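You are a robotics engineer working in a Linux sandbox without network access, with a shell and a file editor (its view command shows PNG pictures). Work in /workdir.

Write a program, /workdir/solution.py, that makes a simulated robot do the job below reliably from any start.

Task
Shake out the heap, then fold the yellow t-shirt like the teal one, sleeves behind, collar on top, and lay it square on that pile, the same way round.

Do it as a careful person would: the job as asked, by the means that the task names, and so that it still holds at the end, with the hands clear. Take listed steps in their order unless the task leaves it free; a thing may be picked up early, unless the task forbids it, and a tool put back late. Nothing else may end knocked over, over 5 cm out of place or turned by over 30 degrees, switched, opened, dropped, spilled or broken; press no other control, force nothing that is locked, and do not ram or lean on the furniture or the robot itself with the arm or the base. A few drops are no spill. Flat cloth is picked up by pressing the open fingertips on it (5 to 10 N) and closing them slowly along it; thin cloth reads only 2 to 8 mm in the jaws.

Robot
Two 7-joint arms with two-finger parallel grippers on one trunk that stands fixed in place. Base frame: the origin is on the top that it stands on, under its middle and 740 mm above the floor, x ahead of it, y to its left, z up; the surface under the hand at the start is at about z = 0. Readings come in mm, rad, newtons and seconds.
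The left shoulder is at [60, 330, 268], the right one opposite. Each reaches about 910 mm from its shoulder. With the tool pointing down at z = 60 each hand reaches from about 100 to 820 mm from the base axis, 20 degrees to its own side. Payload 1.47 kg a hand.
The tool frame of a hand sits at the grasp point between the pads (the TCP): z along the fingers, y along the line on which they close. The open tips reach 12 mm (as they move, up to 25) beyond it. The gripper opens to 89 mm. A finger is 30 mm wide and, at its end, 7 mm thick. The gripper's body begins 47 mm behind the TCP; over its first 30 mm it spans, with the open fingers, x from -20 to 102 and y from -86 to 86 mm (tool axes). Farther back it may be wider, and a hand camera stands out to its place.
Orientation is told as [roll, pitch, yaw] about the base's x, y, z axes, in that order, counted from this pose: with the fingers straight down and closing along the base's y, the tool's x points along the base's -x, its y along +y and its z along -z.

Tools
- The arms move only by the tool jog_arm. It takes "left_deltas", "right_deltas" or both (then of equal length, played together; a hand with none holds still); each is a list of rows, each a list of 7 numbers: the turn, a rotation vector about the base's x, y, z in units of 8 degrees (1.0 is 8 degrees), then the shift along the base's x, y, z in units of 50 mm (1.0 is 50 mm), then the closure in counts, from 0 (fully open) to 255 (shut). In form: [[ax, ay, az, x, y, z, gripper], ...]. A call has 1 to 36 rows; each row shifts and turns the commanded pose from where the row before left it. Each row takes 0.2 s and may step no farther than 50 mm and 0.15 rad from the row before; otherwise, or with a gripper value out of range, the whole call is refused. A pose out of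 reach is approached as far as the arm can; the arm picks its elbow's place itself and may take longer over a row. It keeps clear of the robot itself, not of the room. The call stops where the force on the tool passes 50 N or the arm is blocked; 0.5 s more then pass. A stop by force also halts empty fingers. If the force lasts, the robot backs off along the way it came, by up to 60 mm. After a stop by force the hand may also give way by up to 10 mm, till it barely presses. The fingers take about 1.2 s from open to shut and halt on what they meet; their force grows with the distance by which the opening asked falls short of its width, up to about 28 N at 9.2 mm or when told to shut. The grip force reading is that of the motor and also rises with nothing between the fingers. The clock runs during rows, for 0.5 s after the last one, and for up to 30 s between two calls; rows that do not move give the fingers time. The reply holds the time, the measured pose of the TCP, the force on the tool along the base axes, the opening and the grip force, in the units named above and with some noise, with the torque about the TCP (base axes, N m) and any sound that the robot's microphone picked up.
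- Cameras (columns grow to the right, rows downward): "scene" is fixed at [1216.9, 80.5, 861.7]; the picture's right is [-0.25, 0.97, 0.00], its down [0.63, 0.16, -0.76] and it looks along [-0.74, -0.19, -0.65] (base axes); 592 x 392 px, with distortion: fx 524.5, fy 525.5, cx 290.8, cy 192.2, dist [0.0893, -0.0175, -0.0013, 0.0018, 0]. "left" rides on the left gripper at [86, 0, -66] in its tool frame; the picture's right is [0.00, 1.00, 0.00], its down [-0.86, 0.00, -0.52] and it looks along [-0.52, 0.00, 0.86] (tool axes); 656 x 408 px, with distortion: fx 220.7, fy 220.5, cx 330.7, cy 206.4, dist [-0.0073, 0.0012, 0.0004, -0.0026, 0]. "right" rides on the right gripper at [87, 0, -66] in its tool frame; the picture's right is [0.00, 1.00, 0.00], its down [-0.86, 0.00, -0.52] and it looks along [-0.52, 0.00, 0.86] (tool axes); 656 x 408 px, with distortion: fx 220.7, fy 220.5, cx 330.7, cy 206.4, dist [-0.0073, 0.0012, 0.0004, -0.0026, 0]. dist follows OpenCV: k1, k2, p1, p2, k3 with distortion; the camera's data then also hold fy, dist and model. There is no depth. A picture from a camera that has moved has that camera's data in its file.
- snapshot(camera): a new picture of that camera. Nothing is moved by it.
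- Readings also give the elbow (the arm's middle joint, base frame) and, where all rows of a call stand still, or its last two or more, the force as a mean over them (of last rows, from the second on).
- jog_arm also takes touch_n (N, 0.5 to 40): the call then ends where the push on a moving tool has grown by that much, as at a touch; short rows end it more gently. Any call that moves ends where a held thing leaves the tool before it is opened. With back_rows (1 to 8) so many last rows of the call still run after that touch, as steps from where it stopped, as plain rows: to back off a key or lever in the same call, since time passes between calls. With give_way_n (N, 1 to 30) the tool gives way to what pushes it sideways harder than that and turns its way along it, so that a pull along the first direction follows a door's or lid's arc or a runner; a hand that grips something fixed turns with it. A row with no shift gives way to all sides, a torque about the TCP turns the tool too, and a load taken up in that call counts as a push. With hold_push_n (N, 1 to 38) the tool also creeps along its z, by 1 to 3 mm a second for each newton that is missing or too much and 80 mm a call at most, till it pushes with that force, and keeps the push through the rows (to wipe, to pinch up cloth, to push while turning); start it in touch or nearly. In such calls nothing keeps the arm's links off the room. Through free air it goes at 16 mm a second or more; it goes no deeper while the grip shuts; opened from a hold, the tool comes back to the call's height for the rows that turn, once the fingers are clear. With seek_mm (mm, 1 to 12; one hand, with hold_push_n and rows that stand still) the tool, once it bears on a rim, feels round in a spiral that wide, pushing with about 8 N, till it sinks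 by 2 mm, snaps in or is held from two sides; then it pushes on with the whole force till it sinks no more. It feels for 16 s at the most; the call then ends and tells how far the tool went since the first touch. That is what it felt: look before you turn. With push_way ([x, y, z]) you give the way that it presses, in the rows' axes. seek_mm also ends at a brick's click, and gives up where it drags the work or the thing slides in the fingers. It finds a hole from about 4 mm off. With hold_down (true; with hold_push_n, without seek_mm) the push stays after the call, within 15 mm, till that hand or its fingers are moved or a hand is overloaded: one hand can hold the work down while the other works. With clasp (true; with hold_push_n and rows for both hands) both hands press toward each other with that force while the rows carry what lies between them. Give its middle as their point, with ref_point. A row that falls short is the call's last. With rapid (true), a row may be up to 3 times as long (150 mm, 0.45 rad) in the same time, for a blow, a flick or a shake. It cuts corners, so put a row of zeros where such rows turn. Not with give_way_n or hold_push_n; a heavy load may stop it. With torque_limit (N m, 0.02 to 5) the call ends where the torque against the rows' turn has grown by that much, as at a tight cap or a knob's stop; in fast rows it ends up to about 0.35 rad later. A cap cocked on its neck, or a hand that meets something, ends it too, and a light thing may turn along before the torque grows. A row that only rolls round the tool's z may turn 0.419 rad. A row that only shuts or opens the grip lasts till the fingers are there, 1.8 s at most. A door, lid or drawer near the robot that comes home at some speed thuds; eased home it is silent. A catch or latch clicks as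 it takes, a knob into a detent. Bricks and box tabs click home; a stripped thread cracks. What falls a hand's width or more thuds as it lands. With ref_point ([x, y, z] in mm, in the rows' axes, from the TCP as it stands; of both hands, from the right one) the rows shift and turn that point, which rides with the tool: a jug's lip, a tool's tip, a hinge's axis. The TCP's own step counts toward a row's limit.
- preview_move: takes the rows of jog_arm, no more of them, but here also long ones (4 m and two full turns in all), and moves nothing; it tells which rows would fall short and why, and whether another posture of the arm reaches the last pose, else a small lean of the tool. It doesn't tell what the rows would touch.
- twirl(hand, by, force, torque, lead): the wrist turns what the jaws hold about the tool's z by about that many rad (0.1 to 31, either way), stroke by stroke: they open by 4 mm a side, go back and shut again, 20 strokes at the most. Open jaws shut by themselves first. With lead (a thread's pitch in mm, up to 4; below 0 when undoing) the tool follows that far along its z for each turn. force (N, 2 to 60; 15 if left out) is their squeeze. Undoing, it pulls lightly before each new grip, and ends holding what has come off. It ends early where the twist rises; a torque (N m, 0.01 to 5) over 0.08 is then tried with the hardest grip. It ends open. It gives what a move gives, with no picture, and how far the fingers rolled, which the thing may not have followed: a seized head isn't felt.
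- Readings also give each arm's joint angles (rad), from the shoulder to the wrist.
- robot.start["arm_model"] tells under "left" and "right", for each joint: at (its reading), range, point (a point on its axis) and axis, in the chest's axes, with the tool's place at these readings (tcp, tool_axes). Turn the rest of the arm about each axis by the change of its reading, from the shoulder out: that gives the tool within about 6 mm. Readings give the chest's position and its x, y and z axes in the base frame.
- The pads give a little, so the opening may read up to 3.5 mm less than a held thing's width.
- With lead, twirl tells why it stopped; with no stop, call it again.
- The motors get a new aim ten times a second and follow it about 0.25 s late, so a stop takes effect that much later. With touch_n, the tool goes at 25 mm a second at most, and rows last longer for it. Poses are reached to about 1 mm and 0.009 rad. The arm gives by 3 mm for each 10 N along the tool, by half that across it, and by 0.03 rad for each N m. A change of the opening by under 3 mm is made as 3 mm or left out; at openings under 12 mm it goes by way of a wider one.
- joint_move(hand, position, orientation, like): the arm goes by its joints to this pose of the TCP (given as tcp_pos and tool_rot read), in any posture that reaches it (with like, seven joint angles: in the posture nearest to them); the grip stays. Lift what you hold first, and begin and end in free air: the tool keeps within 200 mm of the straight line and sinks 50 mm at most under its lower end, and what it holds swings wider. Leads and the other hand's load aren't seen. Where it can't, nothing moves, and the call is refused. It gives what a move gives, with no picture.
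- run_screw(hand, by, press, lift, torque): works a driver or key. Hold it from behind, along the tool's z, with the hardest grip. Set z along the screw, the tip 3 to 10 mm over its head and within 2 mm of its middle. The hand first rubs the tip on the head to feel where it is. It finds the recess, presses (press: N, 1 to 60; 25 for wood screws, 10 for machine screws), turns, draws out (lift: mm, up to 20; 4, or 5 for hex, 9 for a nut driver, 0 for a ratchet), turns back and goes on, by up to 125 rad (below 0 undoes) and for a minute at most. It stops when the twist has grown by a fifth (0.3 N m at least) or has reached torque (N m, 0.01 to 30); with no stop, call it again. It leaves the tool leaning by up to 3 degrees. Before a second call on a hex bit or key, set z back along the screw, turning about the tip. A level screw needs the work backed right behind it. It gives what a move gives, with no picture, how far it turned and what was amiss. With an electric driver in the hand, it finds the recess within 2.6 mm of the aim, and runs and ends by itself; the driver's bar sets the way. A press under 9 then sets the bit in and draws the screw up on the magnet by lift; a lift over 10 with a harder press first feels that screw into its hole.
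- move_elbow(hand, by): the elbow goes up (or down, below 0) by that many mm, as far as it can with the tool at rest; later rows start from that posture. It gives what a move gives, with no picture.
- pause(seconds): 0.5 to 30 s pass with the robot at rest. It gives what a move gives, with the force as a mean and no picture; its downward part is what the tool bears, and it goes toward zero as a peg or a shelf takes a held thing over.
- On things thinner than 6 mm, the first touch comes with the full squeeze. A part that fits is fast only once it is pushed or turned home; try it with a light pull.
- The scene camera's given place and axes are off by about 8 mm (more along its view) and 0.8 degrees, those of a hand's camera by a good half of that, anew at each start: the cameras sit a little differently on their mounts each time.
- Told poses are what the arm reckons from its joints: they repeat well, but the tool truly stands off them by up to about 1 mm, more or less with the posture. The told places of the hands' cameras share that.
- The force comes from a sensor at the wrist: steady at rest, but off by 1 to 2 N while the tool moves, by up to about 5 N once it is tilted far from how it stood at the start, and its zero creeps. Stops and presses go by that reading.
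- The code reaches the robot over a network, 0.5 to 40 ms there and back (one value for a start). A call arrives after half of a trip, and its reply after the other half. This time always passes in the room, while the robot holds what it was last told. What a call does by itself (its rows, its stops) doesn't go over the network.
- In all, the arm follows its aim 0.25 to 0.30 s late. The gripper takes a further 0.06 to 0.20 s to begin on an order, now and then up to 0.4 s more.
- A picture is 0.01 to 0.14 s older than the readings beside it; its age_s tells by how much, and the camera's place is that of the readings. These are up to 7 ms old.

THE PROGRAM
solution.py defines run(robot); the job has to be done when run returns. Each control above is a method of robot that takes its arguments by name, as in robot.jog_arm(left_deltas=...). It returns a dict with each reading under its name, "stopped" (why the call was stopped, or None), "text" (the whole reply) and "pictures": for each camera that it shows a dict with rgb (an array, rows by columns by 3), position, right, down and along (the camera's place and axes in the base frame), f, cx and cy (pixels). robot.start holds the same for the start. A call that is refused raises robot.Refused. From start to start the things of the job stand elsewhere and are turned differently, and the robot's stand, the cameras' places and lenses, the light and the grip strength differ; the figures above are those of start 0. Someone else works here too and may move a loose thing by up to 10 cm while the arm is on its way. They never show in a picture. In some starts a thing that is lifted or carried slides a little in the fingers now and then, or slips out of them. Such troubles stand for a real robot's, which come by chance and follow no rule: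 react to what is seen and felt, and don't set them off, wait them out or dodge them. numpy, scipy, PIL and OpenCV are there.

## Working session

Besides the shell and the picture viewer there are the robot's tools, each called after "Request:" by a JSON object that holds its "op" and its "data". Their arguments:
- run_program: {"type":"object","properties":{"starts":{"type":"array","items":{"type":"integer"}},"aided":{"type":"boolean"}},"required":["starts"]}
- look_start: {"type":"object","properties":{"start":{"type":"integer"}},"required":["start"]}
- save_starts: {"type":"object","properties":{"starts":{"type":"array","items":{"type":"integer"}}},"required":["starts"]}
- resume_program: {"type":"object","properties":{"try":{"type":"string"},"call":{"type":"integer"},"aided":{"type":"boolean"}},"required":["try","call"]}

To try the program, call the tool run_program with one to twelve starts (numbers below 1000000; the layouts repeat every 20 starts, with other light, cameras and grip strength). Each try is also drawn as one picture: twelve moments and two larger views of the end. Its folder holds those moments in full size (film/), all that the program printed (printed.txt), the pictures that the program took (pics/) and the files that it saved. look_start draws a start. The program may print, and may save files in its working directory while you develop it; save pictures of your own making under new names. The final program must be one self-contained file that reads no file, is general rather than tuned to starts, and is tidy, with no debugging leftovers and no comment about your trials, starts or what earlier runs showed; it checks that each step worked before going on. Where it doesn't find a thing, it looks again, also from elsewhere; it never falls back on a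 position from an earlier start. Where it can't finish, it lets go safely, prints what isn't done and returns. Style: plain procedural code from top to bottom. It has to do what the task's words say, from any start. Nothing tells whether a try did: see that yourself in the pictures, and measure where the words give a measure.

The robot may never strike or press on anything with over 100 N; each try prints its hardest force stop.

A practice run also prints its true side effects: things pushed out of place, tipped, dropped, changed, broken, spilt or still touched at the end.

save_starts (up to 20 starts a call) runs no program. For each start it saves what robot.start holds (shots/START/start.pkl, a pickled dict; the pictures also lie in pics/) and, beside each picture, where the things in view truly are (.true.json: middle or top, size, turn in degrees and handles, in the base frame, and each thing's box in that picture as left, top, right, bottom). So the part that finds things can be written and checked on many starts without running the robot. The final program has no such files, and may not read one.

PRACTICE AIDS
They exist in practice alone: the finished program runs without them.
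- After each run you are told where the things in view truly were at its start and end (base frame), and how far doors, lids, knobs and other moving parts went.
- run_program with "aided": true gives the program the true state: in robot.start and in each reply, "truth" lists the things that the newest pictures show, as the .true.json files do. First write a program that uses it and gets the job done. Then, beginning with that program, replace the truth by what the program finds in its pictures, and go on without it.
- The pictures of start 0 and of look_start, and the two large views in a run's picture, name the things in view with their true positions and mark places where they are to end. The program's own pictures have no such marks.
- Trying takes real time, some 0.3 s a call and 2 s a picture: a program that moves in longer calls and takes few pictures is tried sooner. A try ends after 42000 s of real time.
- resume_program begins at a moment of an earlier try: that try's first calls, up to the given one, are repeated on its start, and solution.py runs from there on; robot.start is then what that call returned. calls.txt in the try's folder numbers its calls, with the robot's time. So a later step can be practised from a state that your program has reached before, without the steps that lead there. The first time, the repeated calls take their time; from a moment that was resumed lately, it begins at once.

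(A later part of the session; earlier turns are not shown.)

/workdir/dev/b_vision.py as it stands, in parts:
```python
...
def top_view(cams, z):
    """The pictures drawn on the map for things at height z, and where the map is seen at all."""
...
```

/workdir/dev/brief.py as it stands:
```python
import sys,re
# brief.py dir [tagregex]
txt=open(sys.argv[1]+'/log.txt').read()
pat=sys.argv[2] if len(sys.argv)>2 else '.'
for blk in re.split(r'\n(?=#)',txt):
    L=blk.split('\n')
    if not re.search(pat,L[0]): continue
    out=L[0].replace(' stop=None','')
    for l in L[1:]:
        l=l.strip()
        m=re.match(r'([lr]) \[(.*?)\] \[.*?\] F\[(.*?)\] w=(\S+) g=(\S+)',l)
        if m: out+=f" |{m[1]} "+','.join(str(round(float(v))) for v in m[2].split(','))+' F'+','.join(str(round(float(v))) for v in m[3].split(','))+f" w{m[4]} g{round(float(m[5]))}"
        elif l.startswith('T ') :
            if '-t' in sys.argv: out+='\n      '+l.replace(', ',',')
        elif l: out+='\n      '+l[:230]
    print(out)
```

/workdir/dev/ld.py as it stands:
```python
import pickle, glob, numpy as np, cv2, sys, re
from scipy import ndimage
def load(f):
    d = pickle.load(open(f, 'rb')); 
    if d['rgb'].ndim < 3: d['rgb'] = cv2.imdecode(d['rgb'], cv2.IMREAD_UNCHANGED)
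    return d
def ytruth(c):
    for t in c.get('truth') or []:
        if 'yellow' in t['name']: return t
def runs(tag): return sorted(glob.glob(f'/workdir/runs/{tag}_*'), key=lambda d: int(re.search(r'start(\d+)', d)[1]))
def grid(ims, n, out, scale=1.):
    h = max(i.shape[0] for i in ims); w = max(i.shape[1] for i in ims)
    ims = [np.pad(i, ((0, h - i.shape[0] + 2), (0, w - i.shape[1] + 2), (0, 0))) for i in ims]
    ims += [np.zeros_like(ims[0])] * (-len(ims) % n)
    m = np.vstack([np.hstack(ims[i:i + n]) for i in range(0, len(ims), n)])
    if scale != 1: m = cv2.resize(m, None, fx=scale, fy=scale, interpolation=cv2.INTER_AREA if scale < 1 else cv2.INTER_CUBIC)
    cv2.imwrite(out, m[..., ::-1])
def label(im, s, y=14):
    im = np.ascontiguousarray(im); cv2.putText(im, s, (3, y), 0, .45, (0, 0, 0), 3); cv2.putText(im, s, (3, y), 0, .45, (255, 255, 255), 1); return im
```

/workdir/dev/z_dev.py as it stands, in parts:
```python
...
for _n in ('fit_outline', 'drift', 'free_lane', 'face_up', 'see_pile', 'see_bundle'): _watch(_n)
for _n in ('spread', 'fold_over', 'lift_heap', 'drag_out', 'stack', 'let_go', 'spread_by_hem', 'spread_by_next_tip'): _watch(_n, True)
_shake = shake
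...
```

Request:
{"op": "run_program", "data": {"starts": [0,1,2,3,4,6,7,8,12,13,14,16], "aided": true}}

```text
start 0: the program ran to its end; ended at 236 s after 126 calls; force stops 0; side effects: none; picture: runs/007_start0/film.png
truly, at the start (base frame, mm): small yellow t-shirt middle [550.0, 3.0, 35.0], its own corners (two of the hem, then the upper outer ends) [[557.0, 47.0, 1.0], [577.0, -3.0, 2.0], [559.0, -113.0, 1.0], [492.0, 43.0, 1.0]], the middle of its top edge [549.0, -27.0, 56.0], 18% lying open; folded small teal t-shirt middle [440.0, -355.0, 31.0], turned 68.0 degrees; folded small red t-shirt middle [431.0, -360.0, 10.0], turned 65.0 degrees; blue shorts middle [578.0, 359.0, 9.0], its own corners (two of the hem, then the upper outer ends) [[516.0, 541.0, 5.0], [501.0, 521.0, 13.0], [423.0, 408.0, 2.0], [424.0, 418.0, 14.0]], the middle of its top edge [420.0, 228.0, 17.0], 33% lying open
truly, at the end (base frame, mm): small yellow t-shirt middle [467.0, 43.0, 7.0], its own corners (two of the hem, then the upper outer ends) [[649.0, 126.0, 5.0], [614.0, -119.0, 35.0], [314.0, -19.0, 12.0], [385.0, 183.0, 1.0]], the middle of its top edge [284.0, 75.0, 4.0], 72% lying open; blue shorts middle [578.0, 359.0, 9.0], its own corners (two of the hem, then the upper outer ends) [[516.0, 541.0, 4.0], [501.0, 522.0, 13.0], [423.0, 408.0, 2.0], [424.0, 418.0, 14.0]], the middle of its top edge [420.0, 228.0, 17.0], 33% lying open; folded small teal t-shirt middle [440.0, -355.0, 31.0], turned 68.0 degrees; folded small red t-shirt middle [431.0, -360.0, 10.0], turned 65.0 degrees

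start 1: the program ran to its end; ended at 237 s after 120 calls; force stops 0; side effects: dry tee is still touched; picture: runs/007_start1/film.png
truly, at the start (base frame, mm): small yellow t-shirt middle [550.0, 3.0, 35.0], its own corners (two of the hem, then the upper outer ends) [[557.0, 47.0, 1.0], [577.0, -3.0, 2.0], [559.0, -113.0, 1.0], [492.0, 43.0, 1.0]], the middle of its top edge [549.0, -27.0, 56.0], 18% lying open; folded small teal t-shirt middle [450.0, -332.0, 31.0], turned 106.0 degrees; folded small red t-shirt middle [440.0, -344.0, 10.0], turned 103.0 degrees; blue shorts middle [578.0, 359.0, 9.0], its own corners (two of the hem, then the upper outer ends) [[516.0, 541.0, 5.0], [501.0, 521.0, 13.0], [423.0, 408.0, 2.0], [424.0, 418.0, 14.0]], the middle of its top edge [420.0, 228.0, 17.0], 33% lying open
truly, at the end (base frame, mm): small yellow t-shirt middle [157.0, 19.0, 277.0], its own corners (two of the hem, then the upper outer ends) [[160.0, 156.0, 427.0], [147.0, -104.0, 439.0], [149.0, -67.0, 145.0], [190.0, 168.0, 154.0]], the middle of its top edge [192.0, 21.0, 87.0], 14% lying open

start 2: the program ran to its end; ended at 146 s after 87 calls; force stops 0; side effects: none; picture: runs/007_start2/film.png
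truly, at the start (base frame, mm): small yellow t-shirt middle [550.0, 3.0, 35.0], its own corners (two of the hem, then the upper outer ends) [[557.0, 47.0, 1.0], [577.0, -3.0, 2.0], [559.0, -113.0, 1.0], [492.0, 43.0, 1.0]], the middle of its top edge [549.0, -27.0, 56.0], 18% lying open; folded small teal t-shirt middle [487.0, -392.0, 31.0], turned 82.0 degrees; folded small red t-shirt middle [477.0, -388.0, 10.0], turned 80.0 degrees
truly, at the end (base frame, mm): small yellow t-shirt middle [411.0, 17.0, 6.0], its own corners (two of the hem, then the upper outer ends) [[388.0, -115.0, 2.0], [259.0, -159.0, 8.0], [285.0, 177.0, 6.0], [657.0, 20.0, 1.0]], the middle of its top edge [483.0, 199.0, 2.0], 76% lying open; folded small teal t-shirt middle [487.0, -392.0, 31.0], turned 82.0 degrees; folded small red t-shirt middle [477.0, -388.0, 10.0], turned 80.0 degrees
Starting over: a hand fell short of its aim
Starting over: a hand fell short of its aim
Starting over: a hand fell short of its aim
Not done: the yellow shirt does not lie folded on the pile.

start 3: the program ran to its end; ended at 236 s after 120 calls; force stops 0; side effects: none; picture: runs/007_start3/film.png
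truly, at the start (base frame, mm): small yellow t-shirt middle [553.0, -1.0, 32.0], its own corners (two of the hem, then the upper outer ends) [[474.0, -6.0, 1.0], [546.0, 3.0, 1.0], [602.0, -99.0, 1.0], [498.0, 76.0, 1.0]], the middle of its top edge [637.0, -23.0, 5.0], 21% lying open; folded small teal t-shirt middle [636.0, -430.0, 31.0], turned 79.0 degrees; folded small red t-shirt middle [626.0, -428.0, 10.0], turned 77.0 degrees; blue shorts middle [578.0, 359.0, 9.0], its own corners (two of the hem, then the upper outer ends) [[516.0, 541.0, 5.0], [501.0, 521.0, 13.0], [423.0, 408.0, 2.0], [424.0, 418.0, 14.0]], the middle of its top edge [420.0, 228.0, 17.0], 33% lying open
truly, at the end (base frame, mm): small yellow t-shirt middle [434.0, -6.0, 7.0], its own corners (two of the hem, then the upper outer ends) [[650.0, 99.0, 22.0], [644.0, -102.0, 11.0], [348.0, -154.0, 1.0], [322.0, 61.0, 13.0]], the middle of its top edge [233.0, 3.0, 2.0], 69% lying open; blue shorts middle [578.0, 359.0, 9.0], its own corners (two of the hem, then the upper outer ends) [[516.0, 541.0, 3.0], [502.0, 522.0, 13.0], [423.0, 408.0, 2.0], [424.0, 418.0, 14.0]], the middle of its top edge [420.0, 228.0, 17.0], 33% lying open
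Starting over: a hand fell short of its aim

start 4: the program ran to its end; ended at 159 s after 97 calls; force stops 0; side effects: none; picture: runs/007_start4/film.png
truly, at the start (base frame, mm): small yellow t-shirt middle [553.0, -1.0, 32.0], its own corners (two of the hem, then the upper outer ends) [[474.0, -5.0, 1.0], [546.0, 4.0, 1.0], [602.0, -99.0, 1.0], [498.0, 76.0, 1.0]], the middle of its top edge [637.0, -23.0, 5.0], 21% lying open; folded small teal t-shirt middle [575.0, -336.0, 31.0], turned 99.0 degrees; folded small red t-shirt middle [564.0, -348.0, 10.0], turned 97.0 degrees
truly, at the end (base frame, mm): small yellow t-shirt middle [409.0, -10.0, 9.0], its own corners (two of the hem, then the upper outer ends) [[442.0, -201.0, 2.0], [307.0, -91.0, 2.0], [264.0, 146.0, 11.0], [512.0, -67.0, 7.0]], the middle of its top edge [495.0, 104.0, 8.0], 64% lying open
Starting over: the hands have no room there
Starting over: the hands have no room there
Starting over: the hands have no room there
Not done: the yellow shirt does not lie folded on the pile.

start 6: the program ran to its end; ended at 238 s after 125 calls; force stops 0; side effects: dry tee is still touched; picture: runs/007_start6/film.png
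truly, at the start (base frame, mm): small yellow t-shirt middle [547.0, -19.0, 32.0], its own corners (two of the hem, then the upper outer ends) [[626.0, -15.0, 1.0], [554.0, -24.0, 1.0], [498.0, 79.0, 1.0], [602.0, -96.0, 1.0]], the middle of its top edge [463.0, 3.0, 5.0], 21% lying open; folded small teal t-shirt middle [540.0, -458.0, 31.0], turned 85.0 degrees; folded small red t-shirt middle [530.0, -456.0, 10.0], turned 82.0 degrees; blue shorts middle [578.0, 359.0, 9.0], its own corners (two of the hem, then the upper outer ends) [[516.0, 541.0, 5.0], [501.0, 521.0, 13.0], [423.0, 408.0, 2.0], [424.0, 418.0, 14.0]], the middle of its top edge [420.0, 228.0, 17.0], 33% lying open
truly, at the end (base frame, mm): small yellow t-shirt middle [487.0, 14.0, 8.0], its own corners (two of the hem, then the upper outer ends) [[616.0, 144.0, 9.0], [614.0, -101.0, 25.0], [418.0, -155.0, 1.0], [355.0, 113.0, 15.0]], the middle of its top edge [305.0, 0.0, 2.0], 69% lying open; blue shorts middle [578.0, 359.0, 9.0], its own corners (two of the hem, then the upper outer ends) [[516.0, 541.0, 3.0], [502.0, 522.0, 13.0], [423.0, 408.0, 2.0], [424.0, 418.0, 14.0]], the middle of its top edge [420.0, 228.0, 17.0], 33% lying open; folded small teal t-shirt middle [540.0, -458.0, 31.0], turned 85.0 degrees

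start 7: the program ran to its end; ended at 237 s after 132 calls; force stops 0; side effects: dry tee is still touched; picture: runs/007_start7/film.png
truly, at the start (base frame, mm): small yellow t-shirt middle [547.0, -19.0, 32.0], its own corners (two of the hem, then the upper outer ends) [[626.0, -15.0, 1.0], [554.0, -24.0, 1.0], [498.0, 79.0, 1.0], [602.0, -96.0, 1.0]], the middle of its top edge [463.0, 3.0, 5.0], 21% lying open; folded small teal t-shirt middle [612.0, -438.0, 31.0], turned 97.0 degrees; folded small red t-shirt middle [600.0, -447.0, 10.0], turned 94.0 degrees
truly, at the end (base frame, mm): small yellow t-shirt middle [493.0, 0.0, 7.0], its own corners (two of the hem, then the upper outer ends) [[623.0, 177.0, 37.0], [615.0, -116.0, 8.0], [426.0, -133.0, 1.0], [377.0, 193.0, 2.0]], the middle of its top edge [309.0, -22.0, 2.0], 73% lying open; blue shorts middle [578.0, 359.0, 9.0], its own corners (two of the hem, then the upper outer ends) [[516.0, 541.0, 3.0], [501.0, 522.0, 13.0], [423.0, 408.0, 2.0], [424.0, 418.0, 14.0]], the middle of its top edge [420.0, 228.0, 17.0], 33% lying open; folded small teal t-shirt middle [612.0, -438.0, 31.0], turned 97.0 degrees

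start 8: the program ran to its end; ended at 205 s after 115 calls; force stops 0; side effects: none; picture: runs/007_start8/film.png
truly, at the start (base frame, mm): small yellow t-shirt middle [553.0, -1.0, 32.0], its own corners (two of the hem, then the upper outer ends) [[474.0, -6.0, 1.0], [546.0, 3.0, 1.0], [602.0, -99.0, 1.0], [498.0, 76.0, 1.0]], the middle of its top edge [637.0, -23.0, 5.0], 21% lying open; folded small teal t-shirt middle [549.0, -434.0, 31.0], turned 113.0 degrees; folded small red t-shirt middle [542.0, -442.0, 10.0], turned 110.0 degrees
truly, at the end (base frame, mm): small yellow t-shirt middle [336.0, 15.0, 15.0], its own corners (two of the hem, then the upper outer ends) [[207.0, 40.0, 2.0], [215.0, -35.0, 2.0], [318.0, -11.0, 9.0], [367.0, 54.0, 10.0]], the middle of its top edge [245.0, 21.0, 1.0], 26% lying open; blue shorts middle [578.0, 359.0, 9.0], its own corners (two of the hem, then the upper outer ends) [[516.0, 541.0, 4.0], [501.0, 522.0, 13.0], [423.0, 408.0, 2.0], [424.0, 418.0, 14.0]], the middle of its top edge [420.0, 228.0, 17.0], 33% lying open
Starting over: a hand fell short of its aim
Starting over: a hand fell short of its aim
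Starting over: a hand fell short of its aim
Not done: the yellow shirt does not lie folded on the pile.

start 12: the program ran to its end; ended at 238 s after 123 calls; force stops 0; side effects: dry tee is still touched; picture: runs/007_start12/film.png
truly, at the start (base frame, mm): small yellow t-shirt middle [550.0, -23.0, 35.0], its own corners (two of the hem, then the upper outer ends) [[543.0, -67.0, 1.0], [523.0, -17.0, 2.0], [541.0, 92.0, 1.0], [608.0, -63.0, 1.0]], the middle of its top edge [551.0, 7.0, 56.0], 18% lying open; folded small teal t-shirt middle [523.0, -356.0, 31.0], turned 86.0 degrees; folded small red t-shirt middle [513.0, -355.0, 10.0], turned 84.0 degrees
truly, at the end (base frame, mm): small yellow t-shirt middle [125.0, 9.0, 252.0], its own corners (two of the hem, then the upper outer ends) [[135.0, 93.0, 453.0], [155.0, -123.0, 437.0], [130.0, -149.0, 133.0], [96.0, 160.0, 109.0]], the middle of its top edge [120.0, -17.0, 63.0], 16% lying open
Starting over: the hands have no room there

start 13: the program ran to its end; ended at 238 s after 132 calls; force stops 0; side effects: dry tee is still touched; picture: runs/007_start13/film.png
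truly, at the start (base frame, mm): small yellow t-shirt middle [547.0, -19.0, 32.0], its own corners (two of the hem, then the upper outer ends) [[626.0, -15.0, 1.0], [554.0, -24.0, 1.0], [498.0, 79.0, 1.0], [602.0, -96.0, 1.0]], the middle of its top edge [463.0, 3.0, 5.0], 21% lying open; folded small teal t-shirt middle [446.0, -455.0, 31.0], turned 79.0 degrees; folded small red t-shirt middle [436.0, -453.0, 10.0], turned 76.0 degrees; blue shorts middle [578.0, 359.0, 9.0], its own corners (two of the hem, then the upper outer ends) [[516.0, 541.0, 5.0], [501.0, 522.0, 13.0], [423.0, 408.0, 2.0], [424.0, 418.0, 14.0]], the middle of its top edge [420.0, 228.0, 17.0], 33% lying open
truly, at the end (base frame, mm): small yellow t-shirt middle [479.0, 17.0, 8.0], its own corners (two of the hem, then the upper outer ends) [[615.0, 156.0, 13.0], [616.0, -116.0, 10.0], [387.0, -164.0, 1.0], [356.0, 218.0, 1.0]], the middle of its top edge [292.0, 11.0, 2.0], 79% lying open; blue shorts middle [578.0, 359.0, 9.0], its own corners (two of the hem, then the upper outer ends) [[516.0, 541.0, 3.0], [501.0, 522.0, 13.0], [423.0, 408.0, 2.0], [424.0, 418.0, 14.0]], the middle of its top edge [420.0, 228.0, 17.0], 33% lying open; folded small teal t-shirt middle [446.0, -455.0, 31.0], turned 79.0 degrees; folded small red t-shirt middle [436.0, -453.0, 10.0], turned 76.0 degrees
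Starting over: the hands have no room there

start 14: the program ran to its end; ended at 127 s after 77 calls; force stops 0; side effects: none; picture: runs/007_start14/film.png
truly, at the start (base frame, mm): small yellow t-shirt middle [550.0, -23.0, 35.0], its own corners (two of the hem, then the upper outer ends) [[543.0, -67.0, 1.0], [523.0, -17.0, 2.0], [541.0, 93.0, 1.0], [608.0, -63.0, 1.0]], the middle of its top edge [551.0, 7.0, 56.0], 18% lying open; folded small teal t-shirt middle [462.0, -425.0, 31.0], turned 118.0 degrees; folded small red t-shirt middle [456.0, -430.0, 10.0], turned 115.0 degrees; blue shorts middle [578.0, 359.0, 9.0], its own corners (two of the hem, then the upper outer ends) [[516.0, 541.0, 5.0], [501.0, 522.0, 13.0], [423.0, 408.0, 2.0], [424.0, 418.0, 14.0]], the middle of its top edge [420.0, 228.0, 17.0], 33% lying open
truly, at the end (base frame, mm): small yellow t-shirt middle [678.0, 175.0, 35.0], its own corners (two of the hem, then the upper outer ends) [[732.0, 193.0, 12.0], [636.0, 188.0, 4.0], [626.0, 247.0, 19.0], [703.0, 211.0, 1.0]], the middle of its top edge [677.0, 225.0, 61.0], 17% lying open
Starting over: the cloth slipped out of the fingers
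Starting over: the cloth is not where it was
Starting over: the cloth is not where it was
Not done: the yellow shirt does not lie folded on the pile.

start 16: the program ran to its end; ended at 238 s after 119 calls; force stops 0; side effects: dry tee is still touched; picture: runs/007_start16/film.png
truly, at the start (base frame, mm): small yellow t-shirt middle [550.0, -23.0, 35.0], its own corners (two of the hem, then the upper outer ends) [[543.0, -67.0, 1.0], [523.0, -17.0, 2.0], [541.0, 93.0, 1.0], [608.0, -63.0, 1.0]], the middle of its top edge [551.0, 7.0, 56.0], 18% lying open; folded small teal t-shirt middle [564.0, -454.0, 31.0], turned 80.0 degrees; folded small red t-shirt middle [554.0, -451.0, 10.0], turned 77.0 degrees
truly, at the end (base frame, mm): small yellow t-shirt middle [493.0, -16.0, 6.0], its own corners (two of the hem, then the upper outer ends) [[625.0, 161.0, 14.0], [616.0, -92.0, 21.0], [401.0, -159.0, 12.0], [359.0, 175.0, 1.0]], the middle of its top edge [314.0, -69.0, 2.0], 74% lying open; blue shorts middle [578.0, 359.0, 9.0], its own corners (two of the hem, then the upper outer ends) [[516.0, 541.0, 4.0], [501.0, 522.0, 13.0], [423.0, 408.0, 2.0], [424.0, 418.0, 14.0]], the middle of its top edge [420.0, 228.0, 17.0], 33% lying open; folded small teal t-shirt middle [564.0, -454.0, 31.0], turned 80.0 degrees; folded small red t-shirt middle [554.0, -451.0, 10.0], turned 77.0 degrees
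```

```bash
cd /workdir; cat > dev/mont.py <<'EOF'
# mont.py TAG [starts comma] [scale] [first:last]: top views of every survey, one row a start
import sys
exec(open('/workdir/dev/ld.py').read()); exec(open('/workdir/dev/a_head.py').read()); exec(open('/workdir/dev/b_vision.py').read())
def surveys(d):
    fs=sorted(glob.glob(d+'/s*.pkl')); out=[]
    for a,b in zip(fs,fs[1:]):
        if a.endswith('survey_left.pkl') and b.endswith('survey_right.pkl'): out.append((a,b))
    return out
def crop(im,x0=130,x1=730,y0=-290,y1=320):
    return im[int((x0-70)/2):int((x1-70)/2), int((y0+610)/2):int((y1+610)/2)][::-1,::-1].astype(np.uint8)
if __name__=='__main__':
    tag=sys.argv[1]; sel=sys.argv[2].split(',') if len(sys.argv)>2 and sys.argv[2]!='all' else None; sc=float(sys.argv[3]) if len(sys.argv)>3 else .6
    a,b=[int(v) if v else None for v in (sys.argv[4] if len(sys.argv)>4 else '2:').split(':')]
    rows=[]
    for d in runs(tag):
        n=d.split('start')[-1]
        if sel and n not in sel: continue
        row=[]
        for fs in surveys(d)[a:b]:
            cams=[load(f) for f in fs]; im=crop(top_view(cams,5.)[0]); im=cv2.resize(im,None,fx=sc,fy=sc,interpolation=cv2.INTER_AREA if sc<1 else cv2.INTER_CUBIC)
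            t=ytruth(cams[0]) or ytruth(cams[1]) or {}
            row.append(label(im,f"{n} s{fs[0].split('/s')[-1][:3]} t{cams[0].get('t',0):.0f} {t.get('lies_open','')}"))
        rows.append(row)
    w=max(map(len,rows)); z=np.zeros_like(rows[0][0]); k=max(1,int(1900//(w*z.shape[1])))
    grid([im for r in rows for im in r+[z]*(w-len(r))],w*k,'/workdir/tmp/m0.png')
EOF
python3 dev/mont.py 007 all .52
```

```text
(no output)
```

View /workdir/tmp/m0.png

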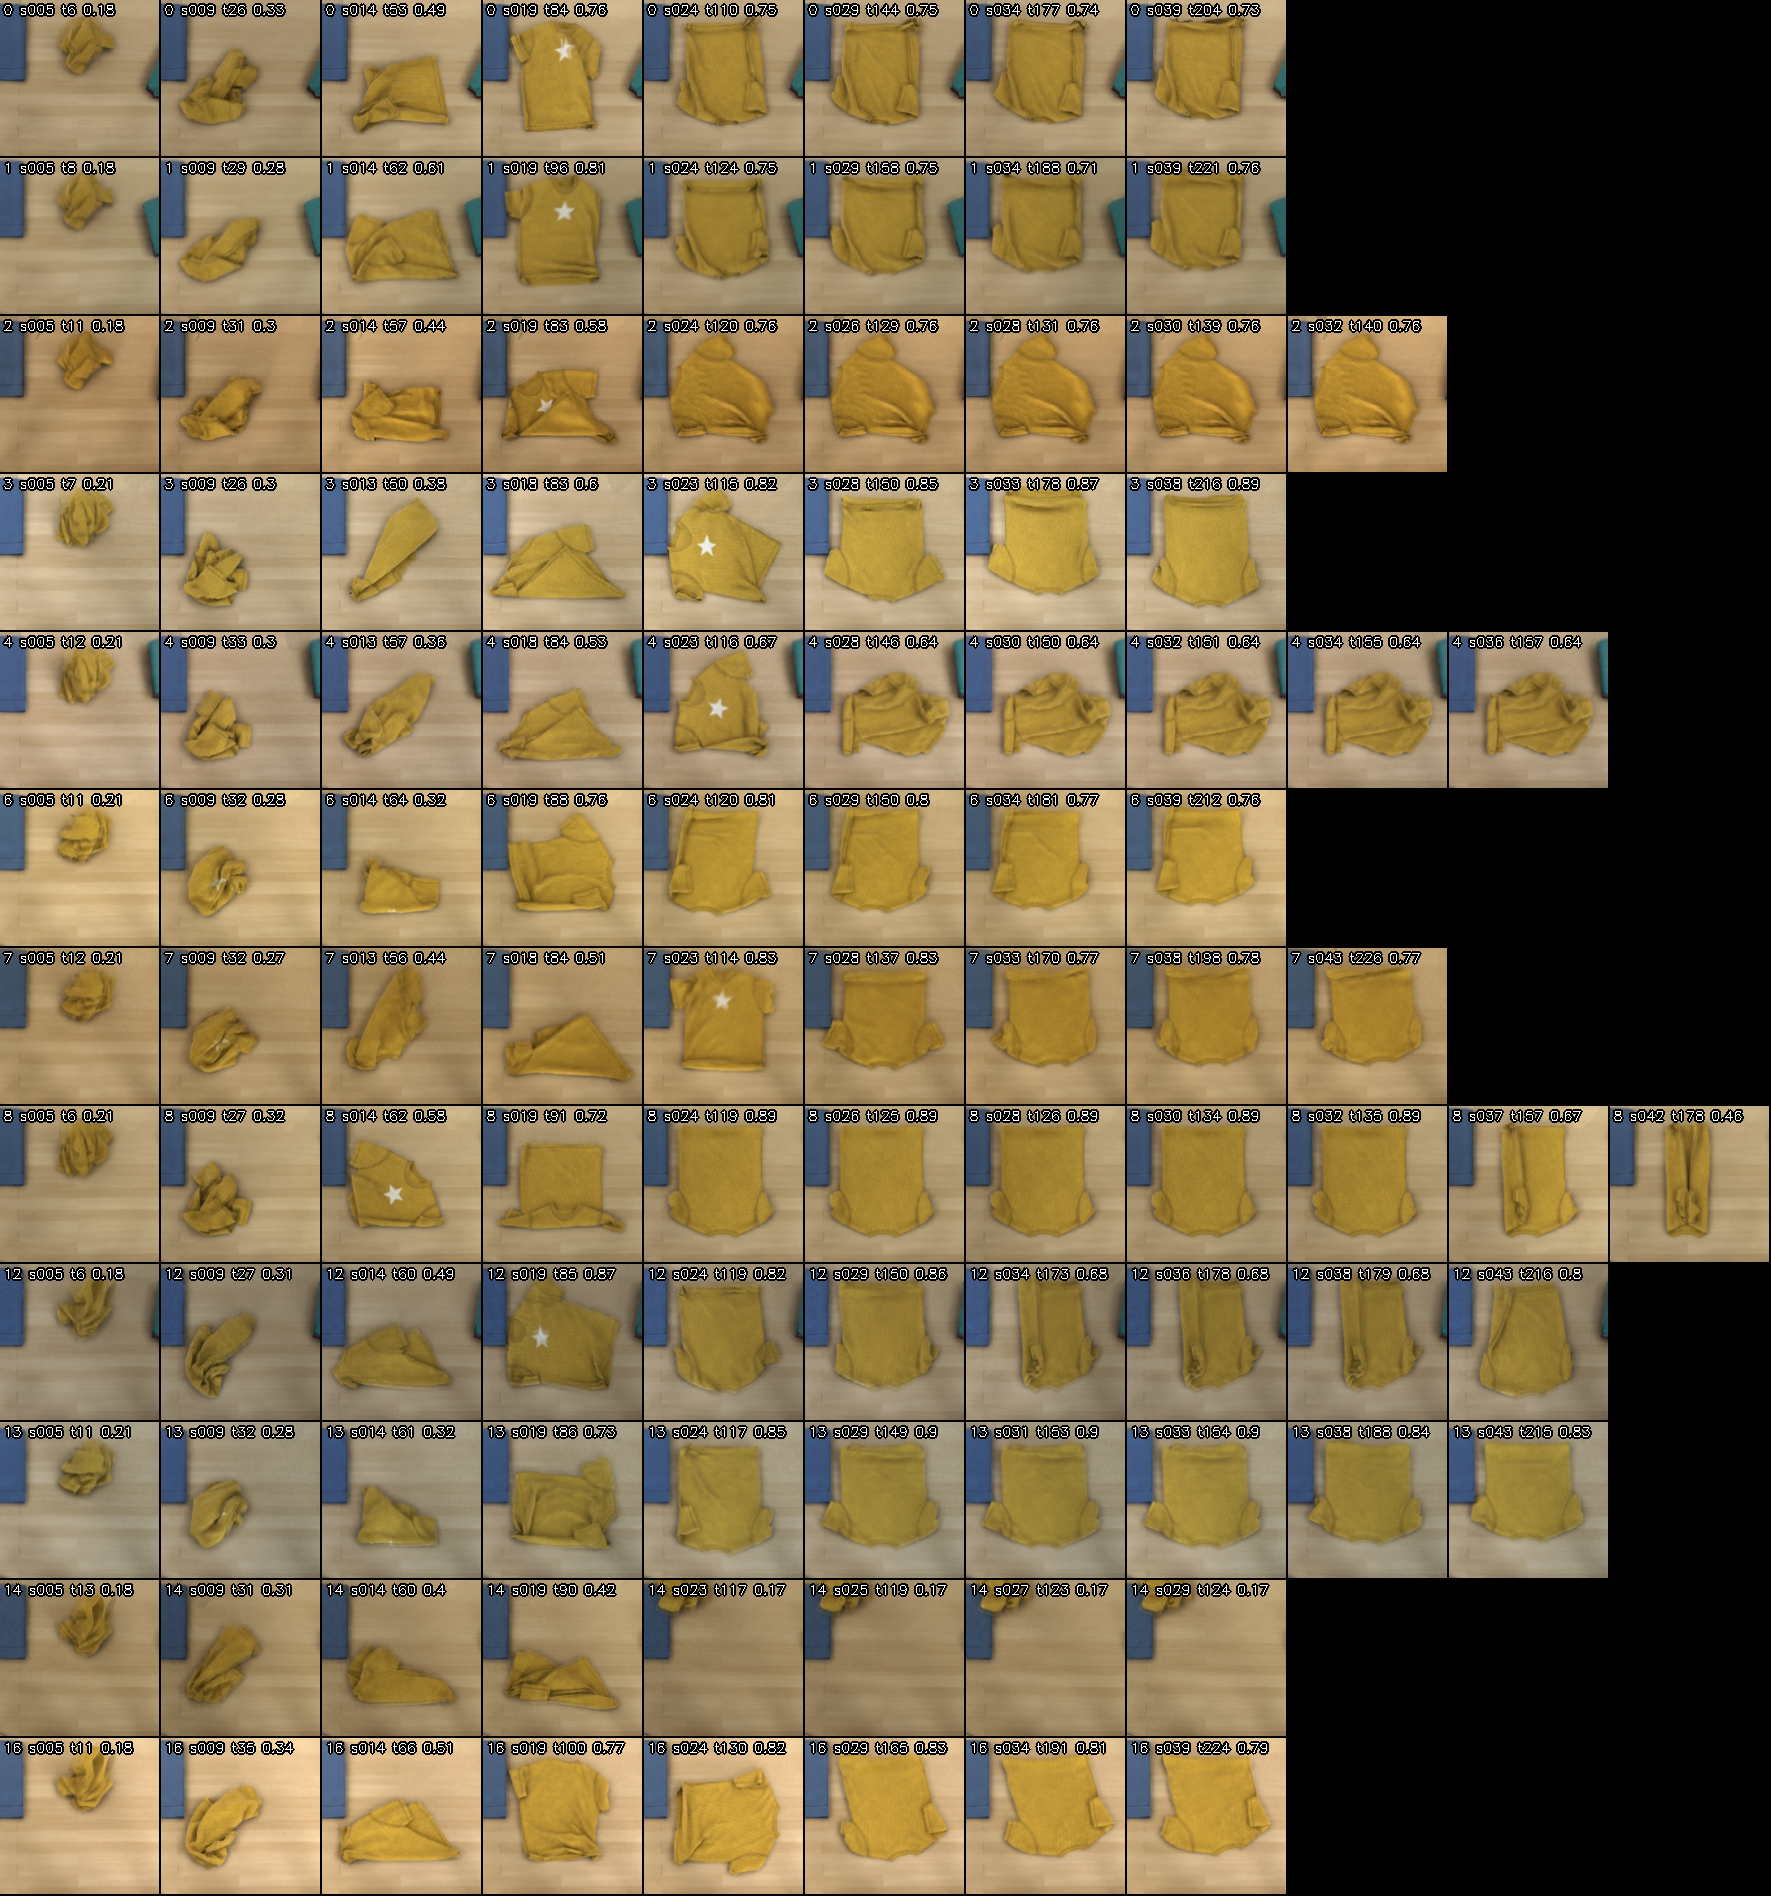

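```bash
cd /workdir; python3 dev/mont.py 007 3,8,13 1.25 5:10; python3 dev/brief.py runs/007_start8 -t | sed -n '/t=9[0-9]\./,$p' | cut -c1-200 | grep -v "^ *RET \(face\|see_pile\)" | head -120
```

```text
(no output)
```

View /workdir/tmp/m0.png

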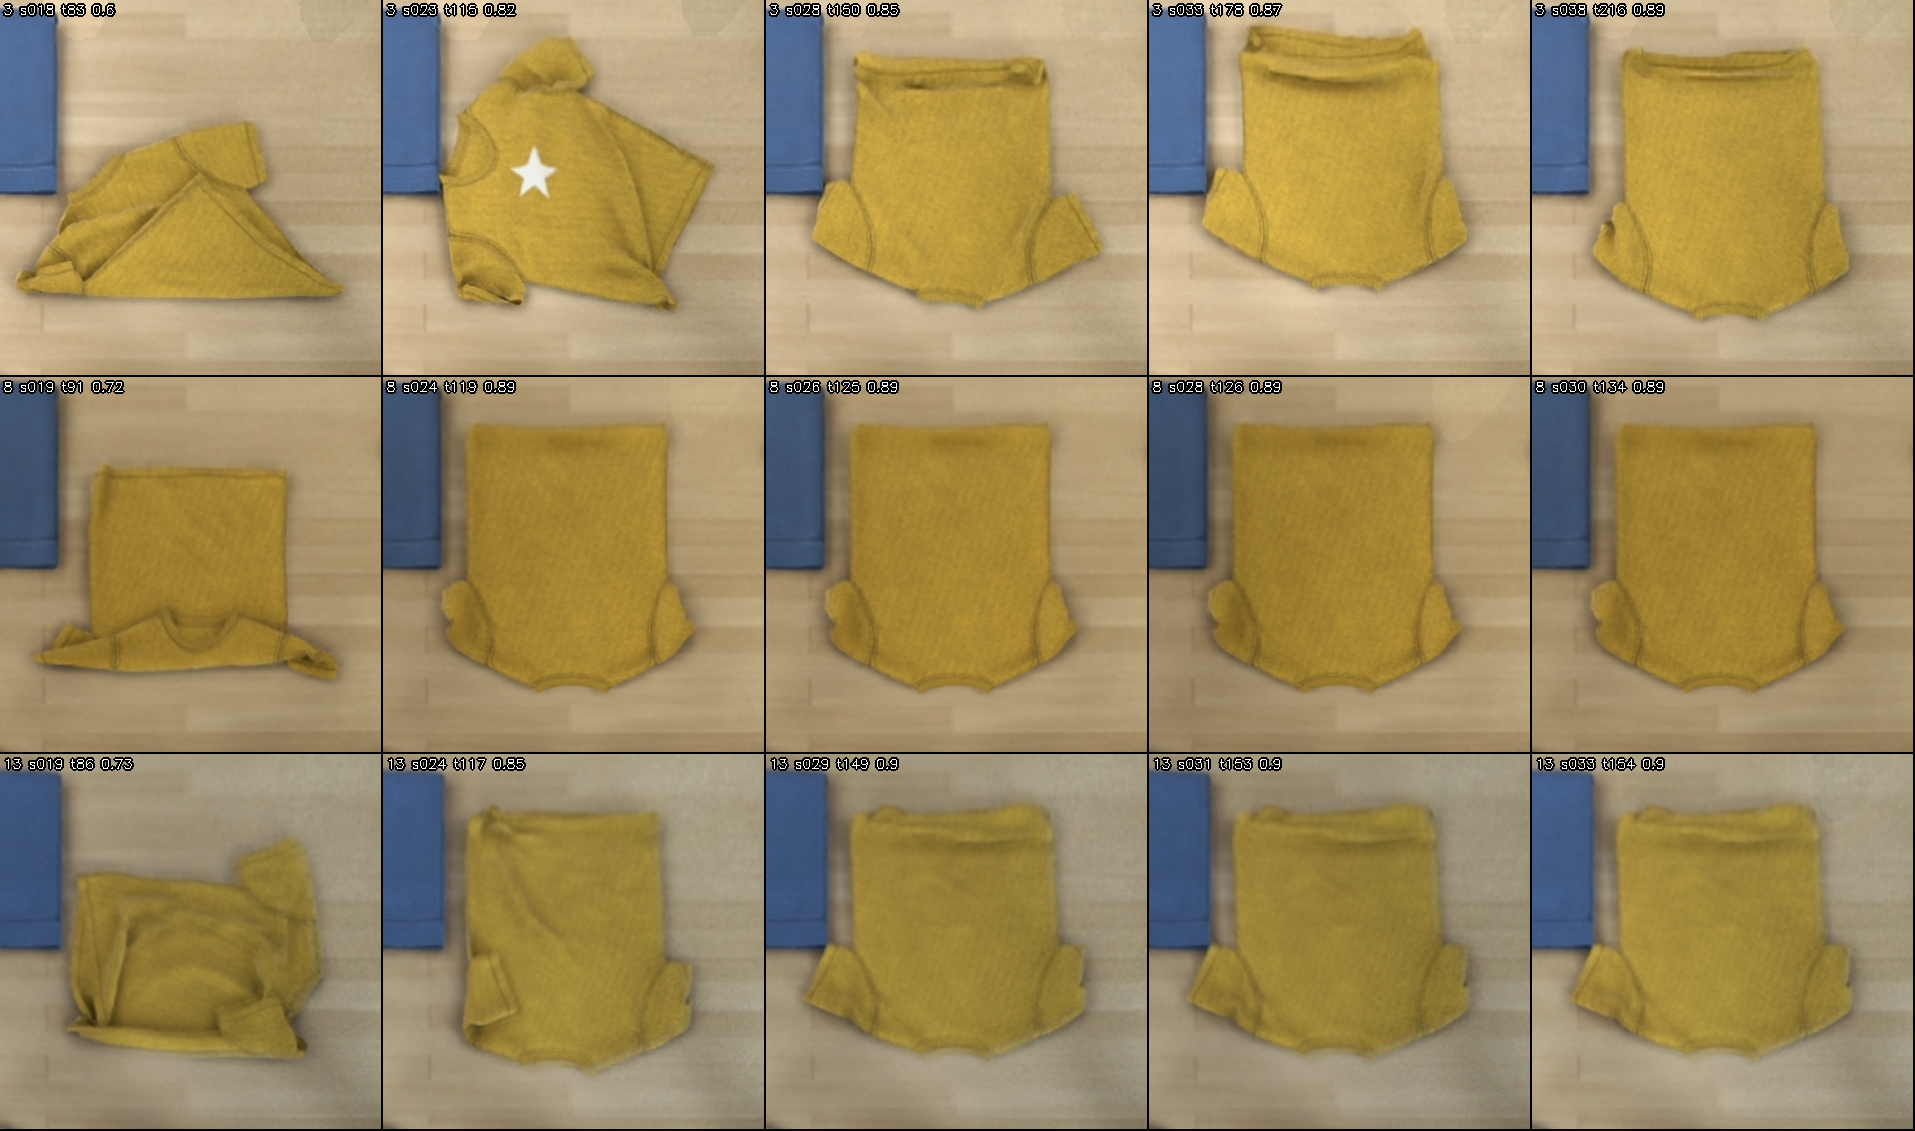

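```bash
cd /workdir; python3 - <<'EOF'
s=open('dev/brief.py').read()
s=s.replace(r"w=(\S+) g=(\S+)',l)",r"w=(\S+) g=(\S+)',l)")
s=s.replace("out=L[0].replace(' stop=None','')","out=re.sub(r' real=\\d+','',L[0].replace(' stop=None','').replace('stopped in row','stop row'))")
open('dev/brief.py','w').write(s)
EOF
python3 dev/brief.py runs/007_start8 . -t | awk '/^#4[0-9] /{f=1} f' | cut -c1-190 | grep -v "RET \(face\|see_pile\|free\)\|PIC.*left$" | uniq | head -150 | sed 's/spread_by_hem/hem/; s/      //' | awk '!(/^T / && $0==p){print} /^T /{p=$0}'
```

```text
#40 [spread.pinch.travel] t=64.5 |l 573,161,87 F0,0,0 w44.9 g0 |r 294,-124,87 F0,0,1 w45.2 g0
T [[417,191,2],[379,140,2],[278,-148,25],[594,162,5]] neck [464.0,-59.0,2.0] open 0.58 top 34.0
RET drift [-6.0, -2.0]
#42 [spread_by_next_tip.spread.pinch] PIC s017 right
RET drift [-18.0, -4.0]
#43 [spread_by_next_tip.spread.pinch] t=66.2 |l 567,159,32 F0,0,0 w44.9 g0 |r 275,-127,32 F-1,0,1 w45.2 g0
#44 [spread_by_next_tip.spread.pinch] t=74.4 |l 569,158,27 F-1,1,6 w4.0 g22 |r 276,-126,29 F-1,1,6 w8.5 g4
#45 [shake_out.spread_by_next_tip.spread] t=78.2 |l 674,220,430 F0,0,-1 w4.0 g21 |r 674,-181,430 F-1,0,0 w4.0 g25
#46 [shake_out.spread_by_next_tip.spread] t=80.2 stop=stop row 7 (right hand): the force on the tool changed |l 674,245,431 F0,-2,-1 w4.0 g21 |r 674,-207,432 F-1,2,0 w4.0 g24
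#47 [shake_out.spread_by_next_tip.spread] t=81.0 |l 674,240,434 F0,-1,-1 w4.0 g21 |r 674,-202,433 F0,1,0 w4.0 g25
#48 [spread.shake.shake] t=83.5 |l 674,240,434 F0,-1,-1 w4.0 g21 |r 674,-203,434 F-1,1,0 w4.0 g24
#49 [spread_by_next_tip.spread.shake] PIC s018 scene
T [[677,167,99],[671,-123,97],[674,-227,430],[680,261,413]] neck [717.0,-1.0,363.0] open 0.15 top 438.0
#50 [shake_out.spread_by_next_tip.spread] t=87.2 |l 278,239,38 F0,-1,0 w4.0 g21 |r 279,-200,38 F0,1,2 w4.0 g24
#51 [spread.release.release] t=89.0 |l 263,238,108 F0,0,0 w40.0 g0 |r 264,-200,108 F0,0,1 w40.0 g0
#52 [look.survey.travel] t=90.6 |l 290,131,448 F0,0,0 w88.4 g0 |r 290,-130,449 F0,0,1 w88.8 g0
T [[570,157,5],[570,-136,2],[251,-219,13],[284,253,15]] neck [343.0,-2.0,6.0] open 0.72 top 34.0
#54 [shake_out.look.survey] PIC s020 right
RET fit_outline [[600.1, 17.9, 179.7], 0.718]
CALL hem [[600.1, 17.9, 179.7]]
CALL spread [[[556.1, 139.4], [554.0, -113.3]], [150, 20], [615.0, 20], 440, 330]
#55 [spread.pinch.travel] t=94.4 |l 556,139,88 F0,0,0 w45.2 g0 |r 554,-112,88 F0,0,0 w45.2 g0
RET drift [-4.0, 0.0]
#57 [hem.spread.pinch] PIC s022 right
RET drift [-6.0, -2.0]
#58 [hem.spread.pinch] t=96.9 |l 552,140,32 F0,0,0 w45.2 g0 |r 548,-116,31 F-1,0,1 w45.2 g0
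#59 [hem.spread.pinch] t=101.2 |l 554,139,27 F0,-1,6 w3.6 g21 |r 550,-115,27 F-2,0,7 w4.4 g25
#60 [shake_out.hem.spread] t=106.0 |l 149,147,460 F0,0,0 w3.6 g20 |r 149,-108,460 F-1,0,0 w4.0 g25
#61 [shake_out.hem.spread] t=107.5 stop=stop row 5 (left hand): the force on the tool changed  |l 151,158,461 F0,-2,0 w3.6 g21 |r 149,-118,462 F0,2,0 w4.0 g25
#62 [shake_out.hem.spread] t=109.0 |l 149,153,463 F0,0,-1 w3.6 g21 |r 149,-114,464 F-1,1,0 w4.0 g25
#63 [spread.shake.shake] t=111.2 |l 149,154,464 F0,-1,-1 w3.6 g21 |r 149,-114,464 F-1,1,0 w4.0 g25
#64 [hem.spread.shake] PIC s023 scene
T [[156,174,438],[150,-135,441],[157,-165,109],[168,194,112]] neck [124.0,15.0,58.0] open 0.12 top 461.0
#65 [shake_out.hem.spread] t=115.2 |l 616,153,38 F0,-1,0 w3.6 g20 |r 614,-113,38 F-1,0,1 w4.0 g25
#66 [spread.release.release] t=116.9 |l 630,154,108 F0,0,0 w39.6 g0 |r 628,-113,108 F-1,0,0 w40.0 g0
#67 [look.survey.travel] t=118.7 |l 290,130,449 F0,0,0 w88.8 g0 |r 290,-130,449 F-1,0,1 w88.8 g0
T [[625,171,6],[646,-132,2],[311,-160,12],[354,192,1]] neck [232.0,17.0,2.0] open 0.89 top 35.0
#69 [shake_out.look.survey] PIC s025 right
RET fit_outline [[656.5, 29.4, 181.4], 0.894]
CALL fold_over [{'left': [621.3, 159.4], 'right': [323.7, 188.3]}, [654.1, 122.7], [0.0, -1.0], 32, 25]
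#70 [fold_over.pinch.travel] t=121.7 |l 622,160,87 F0,0,0 w32.0 g0 |r 313,88,201 F0,0,0 w32.0 g0
TEXT right hand out of reach, approached as far as the arm can: row 9 (row 9: the arm would meet the other arm; short by 56.0 mm and 0.0 rad)
TROUBLE in fold_over a hand fell short of its aim
CALL let_go []
#71 [let_go.release.release] t=123.5 |l 622,160,158 F0,0,0 w40.0 g0 |r 313,87,272 F-1,0,1 w40.0 g0
#72 [survey.travel] t=125.0 |l 289,131,449 F0,0,0 w88.8 g0 |r 290,-130,449 F-1,0,0 w88.4 g0
#74 [survey] PIC s027 right
#75 [look.survey.travel] t=126.1 |l 291,130,448 F0,0,0 w88.8 g0 |r 290,-130,449 F-1,0,0 w88.4 g0
#77 [shake_out.look.survey] PIC s029 right
RET fit_outline [[655.6, 24.9, 180.2], 0.895]
CALL fold_over [{'left': [623.9, 158.4], 'right': [324.6, 188.6]}, [655.2, 118.3], [0.0, -1.0], 32, 25]
#78 [fold_over.pinch.travel] t=129.5 |l 624,158,87 F0,0,0 w32.0 g0 |r 315,104,183 F-1,0,0 w32.4 g0
TEXT right hand out of reach, approached as far as the arm can: row 9 (row 9: the arm would meet the other arm; short by 32.0 mm and 0.0 rad)
TROUBLE in fold_over a hand fell short of its aim
CALL let_go []
#79 [let_go.release.release] t=131.8 |l 624,158,157 F0,0,0 w40.0 g0 |r 316,104,253 F0,0,1 w40.4 g0
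#80 [survey.travel] t=134.2 |l 290,129,450 F0,0,0 w88.4 g0 |r 290,-130,449 F-1,0,1 w88.8 g0
#82 [survey] PIC s031 right
#83 [look.survey.travel] t=135.3 |l 290,130,449 F0,0,0 w88.4 g0 |r 290,-130,449 F-1,0,0 w88.8 g0
#85 [shake_out.look.survey] PIC s033 right
RET fit_outline [[653.6, 31.2, 181.7], 0.893]
CALL fold_over [{'left': [621.9, 158.9], 'right': [324.1, 188.1]}, [650.8, 124.5], [0.0, -1.0], 32, 25]
#86 [fold_over.pinch.travel] t=139.4 |l 622,159,87 F0,0,0 w31.6 g0 |r 324,188,88 F-1,0,0 w32.4 g0
RET drift [-8.0, 0.0]
#88 [fold_side.fold_over.pinch] PIC s035 right
RET drift [2.0, -2.0]
#89 [fold_side.fold_over.pinch] t=141.8 |l 614,159,32 F0,0,0 w31.6 g0 |r 326,187,31 F0,0,1 w32.4 g0
#90 [fold_side.fold_over.pinch] t=150.2 |l 616,158,29 F0,0,6 w4.0 g25 |r 327,188,29 F-1,-1,6 w6.4 g8
#91 [fold.fold_side.fold_over] t=153.2 |l 623,79,38 F0,0,0 w4.0 g25 |r 328,30,39 F0,0,-1 w4.4 g25
#92 [fold_side.fold_over.release] PIC s036 scene
T [[638,90,15],[647,-123,2],[310,-157,13],[357,49,12]] neck [233.0,26.0,2.0] open 0.67 top 36.0
#93 [fold_over.release.release] t=155.5 |l 622,77,110 F0,0,0 w30.0 g0 |r 328,28,110 F0,0,1 w29.6 g0
#94 [look.survey.travel] t=157.1 |l 290,130,449 F0,0,0 w88.8 g0 |r 290,-130,449 F0,0,0 w88.8 g0
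T [[638,79,25],[647,-123,2],[310,-157,13],[356,51,19]] neck [233.0,26.0,2.0] open 0.67 top 38.0
#96 [fold.look.survey] PIC s038 right
CALL fold_over [{'right': [624.1, -103.1], 'left': [326.9, -148.5]}, [656.4, -62.1], [-0.0, 1.0], 32, 25]
#97 [fold_over.pinch.travel] t=160.4 |l 328,-150,88 F1,0,1 w32.4 g0 |r 624,-103,87 F0,-1,0 w32.0 g0
#98 [fold_side.fold_over.pinch] PIC s039 right
RET drift [0.0, 0.0]
RET drift [-2.0, 2.0]
#100 [fold_side.fold_over.pinch] t=162.2 |l 324,-146,31 F0,0,0 w32.4 g0 |r 625,-102,32 F-1,0,0 w32.0 g0
#101 [fold_side.fold_over.pinch] t=170.2 |l 325,-148,29 F0,0,6 w7.5 g9 |r 626,-101,28 F-2,1,6 w5.6 g5
#102 [fold.fold_side.fold_over] t=173.2 |l 320,16,38 F1,0,1 w6.8 g8 |r 620,-15,37 F0,0,2 w4.8 g3
#103 [fold_side.fold_over.release] PIC s041 scene
T [[639,68,25],[646,-35,22],[306,-7,10],[355,42,17]] neck [232.0,14.0,3.0] open 0.46 top 34.0
#104 [fold_over.release.release] t=176.4 |l 321,18,110 F0,0,0 w30.0 g0 |r 620,-13,110 F0,0,0 w29.6 g0
#105 [look.survey.travel] t=178.0 |l 290,130,449 F0,0,0 w88.8 g0 |r 290,-130,448 F-1,0,1 w88.8 g0
T [[638,68,25],[648,-20,29],[305,-8,9],[356,55,14]] neck [231.0,23.0,2.0] open 0.46 top 38.0
#107 [fold.look.survey] PIC s043 right
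CALL fold_over [{'left': [635.6, 89.9], 'right': [642.2, -46.0]}, [443.5, 24.9], [-1.0, -0.0], 45, 25]
#108 [fold_over.pinch.travel] t=185.0 |l 635,90,88 F0,0,0 w44.9 g0 |r 644,-45,87 F0,0,1 w44.5 g0
RET drift [-2.0, 8.0]
#110 [fold_hem.fold_over.pinch] PIC s045 right
RET drift [-2.0, 4.0]
#111 [fold_hem.fold_over.pinch] t=187.4 |l 634,98,33 F0,0,0 w44.9 g0 |r 640,-43,32 F-1,0,0 w44.5 g0
#112 [fold_hem.fold_over.pinch] t=195.5 |l 635,97,30 F0,0,6 w6.8 g21 |r 641,-42,30 F-2,0,6 w7.2 g5
#113 [fold.fold_hem.fold_over] t=200.2 |l 252,80,83 F1,-1,-1 w6.0 g20 |r 247,-59,66 F-1,0,0 w6.8 g4
TEXT left hand out of reach, approached as far as the arm can: row 18 (row 18: the arm would meet the robot's body; short by 20.0 mm and 0.0 rad)
TROUBLE in fold_over a hand fell short of its aim
CALL let_go []
#114 [let_go] t=202.3 |l 260,80,84 F0,0,0 w6.0 g19 |r 257,-58,85 F0,0,0 w6.8 g3
#115 [let_go.release.release] t=204.9 |l 261,81,154 F0,0,0 w40.0 g0 |r 258,-58,154 F-1,0,0 w39.6 g0
```

```bash
cd /workdir; cat > tmp/v.py <<'EOF'
exec(open('dev/ld.py').read())
ims=[]
for n in (3,8,13,1):
    fs=sorted(glob.glob(f'runs/007_start{n}/s*_scene.pkl'))[2:6]
    for f in fs:
        c=load(f); ims.append(label(c['rgb'],f"{n} {f.split('/')[-1][:4]} {c['tag']}"))
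grid(ims,4,'tmp/m0.png',.8)
EOF
python3 tmp/v.py
```

```text
(no output)
```

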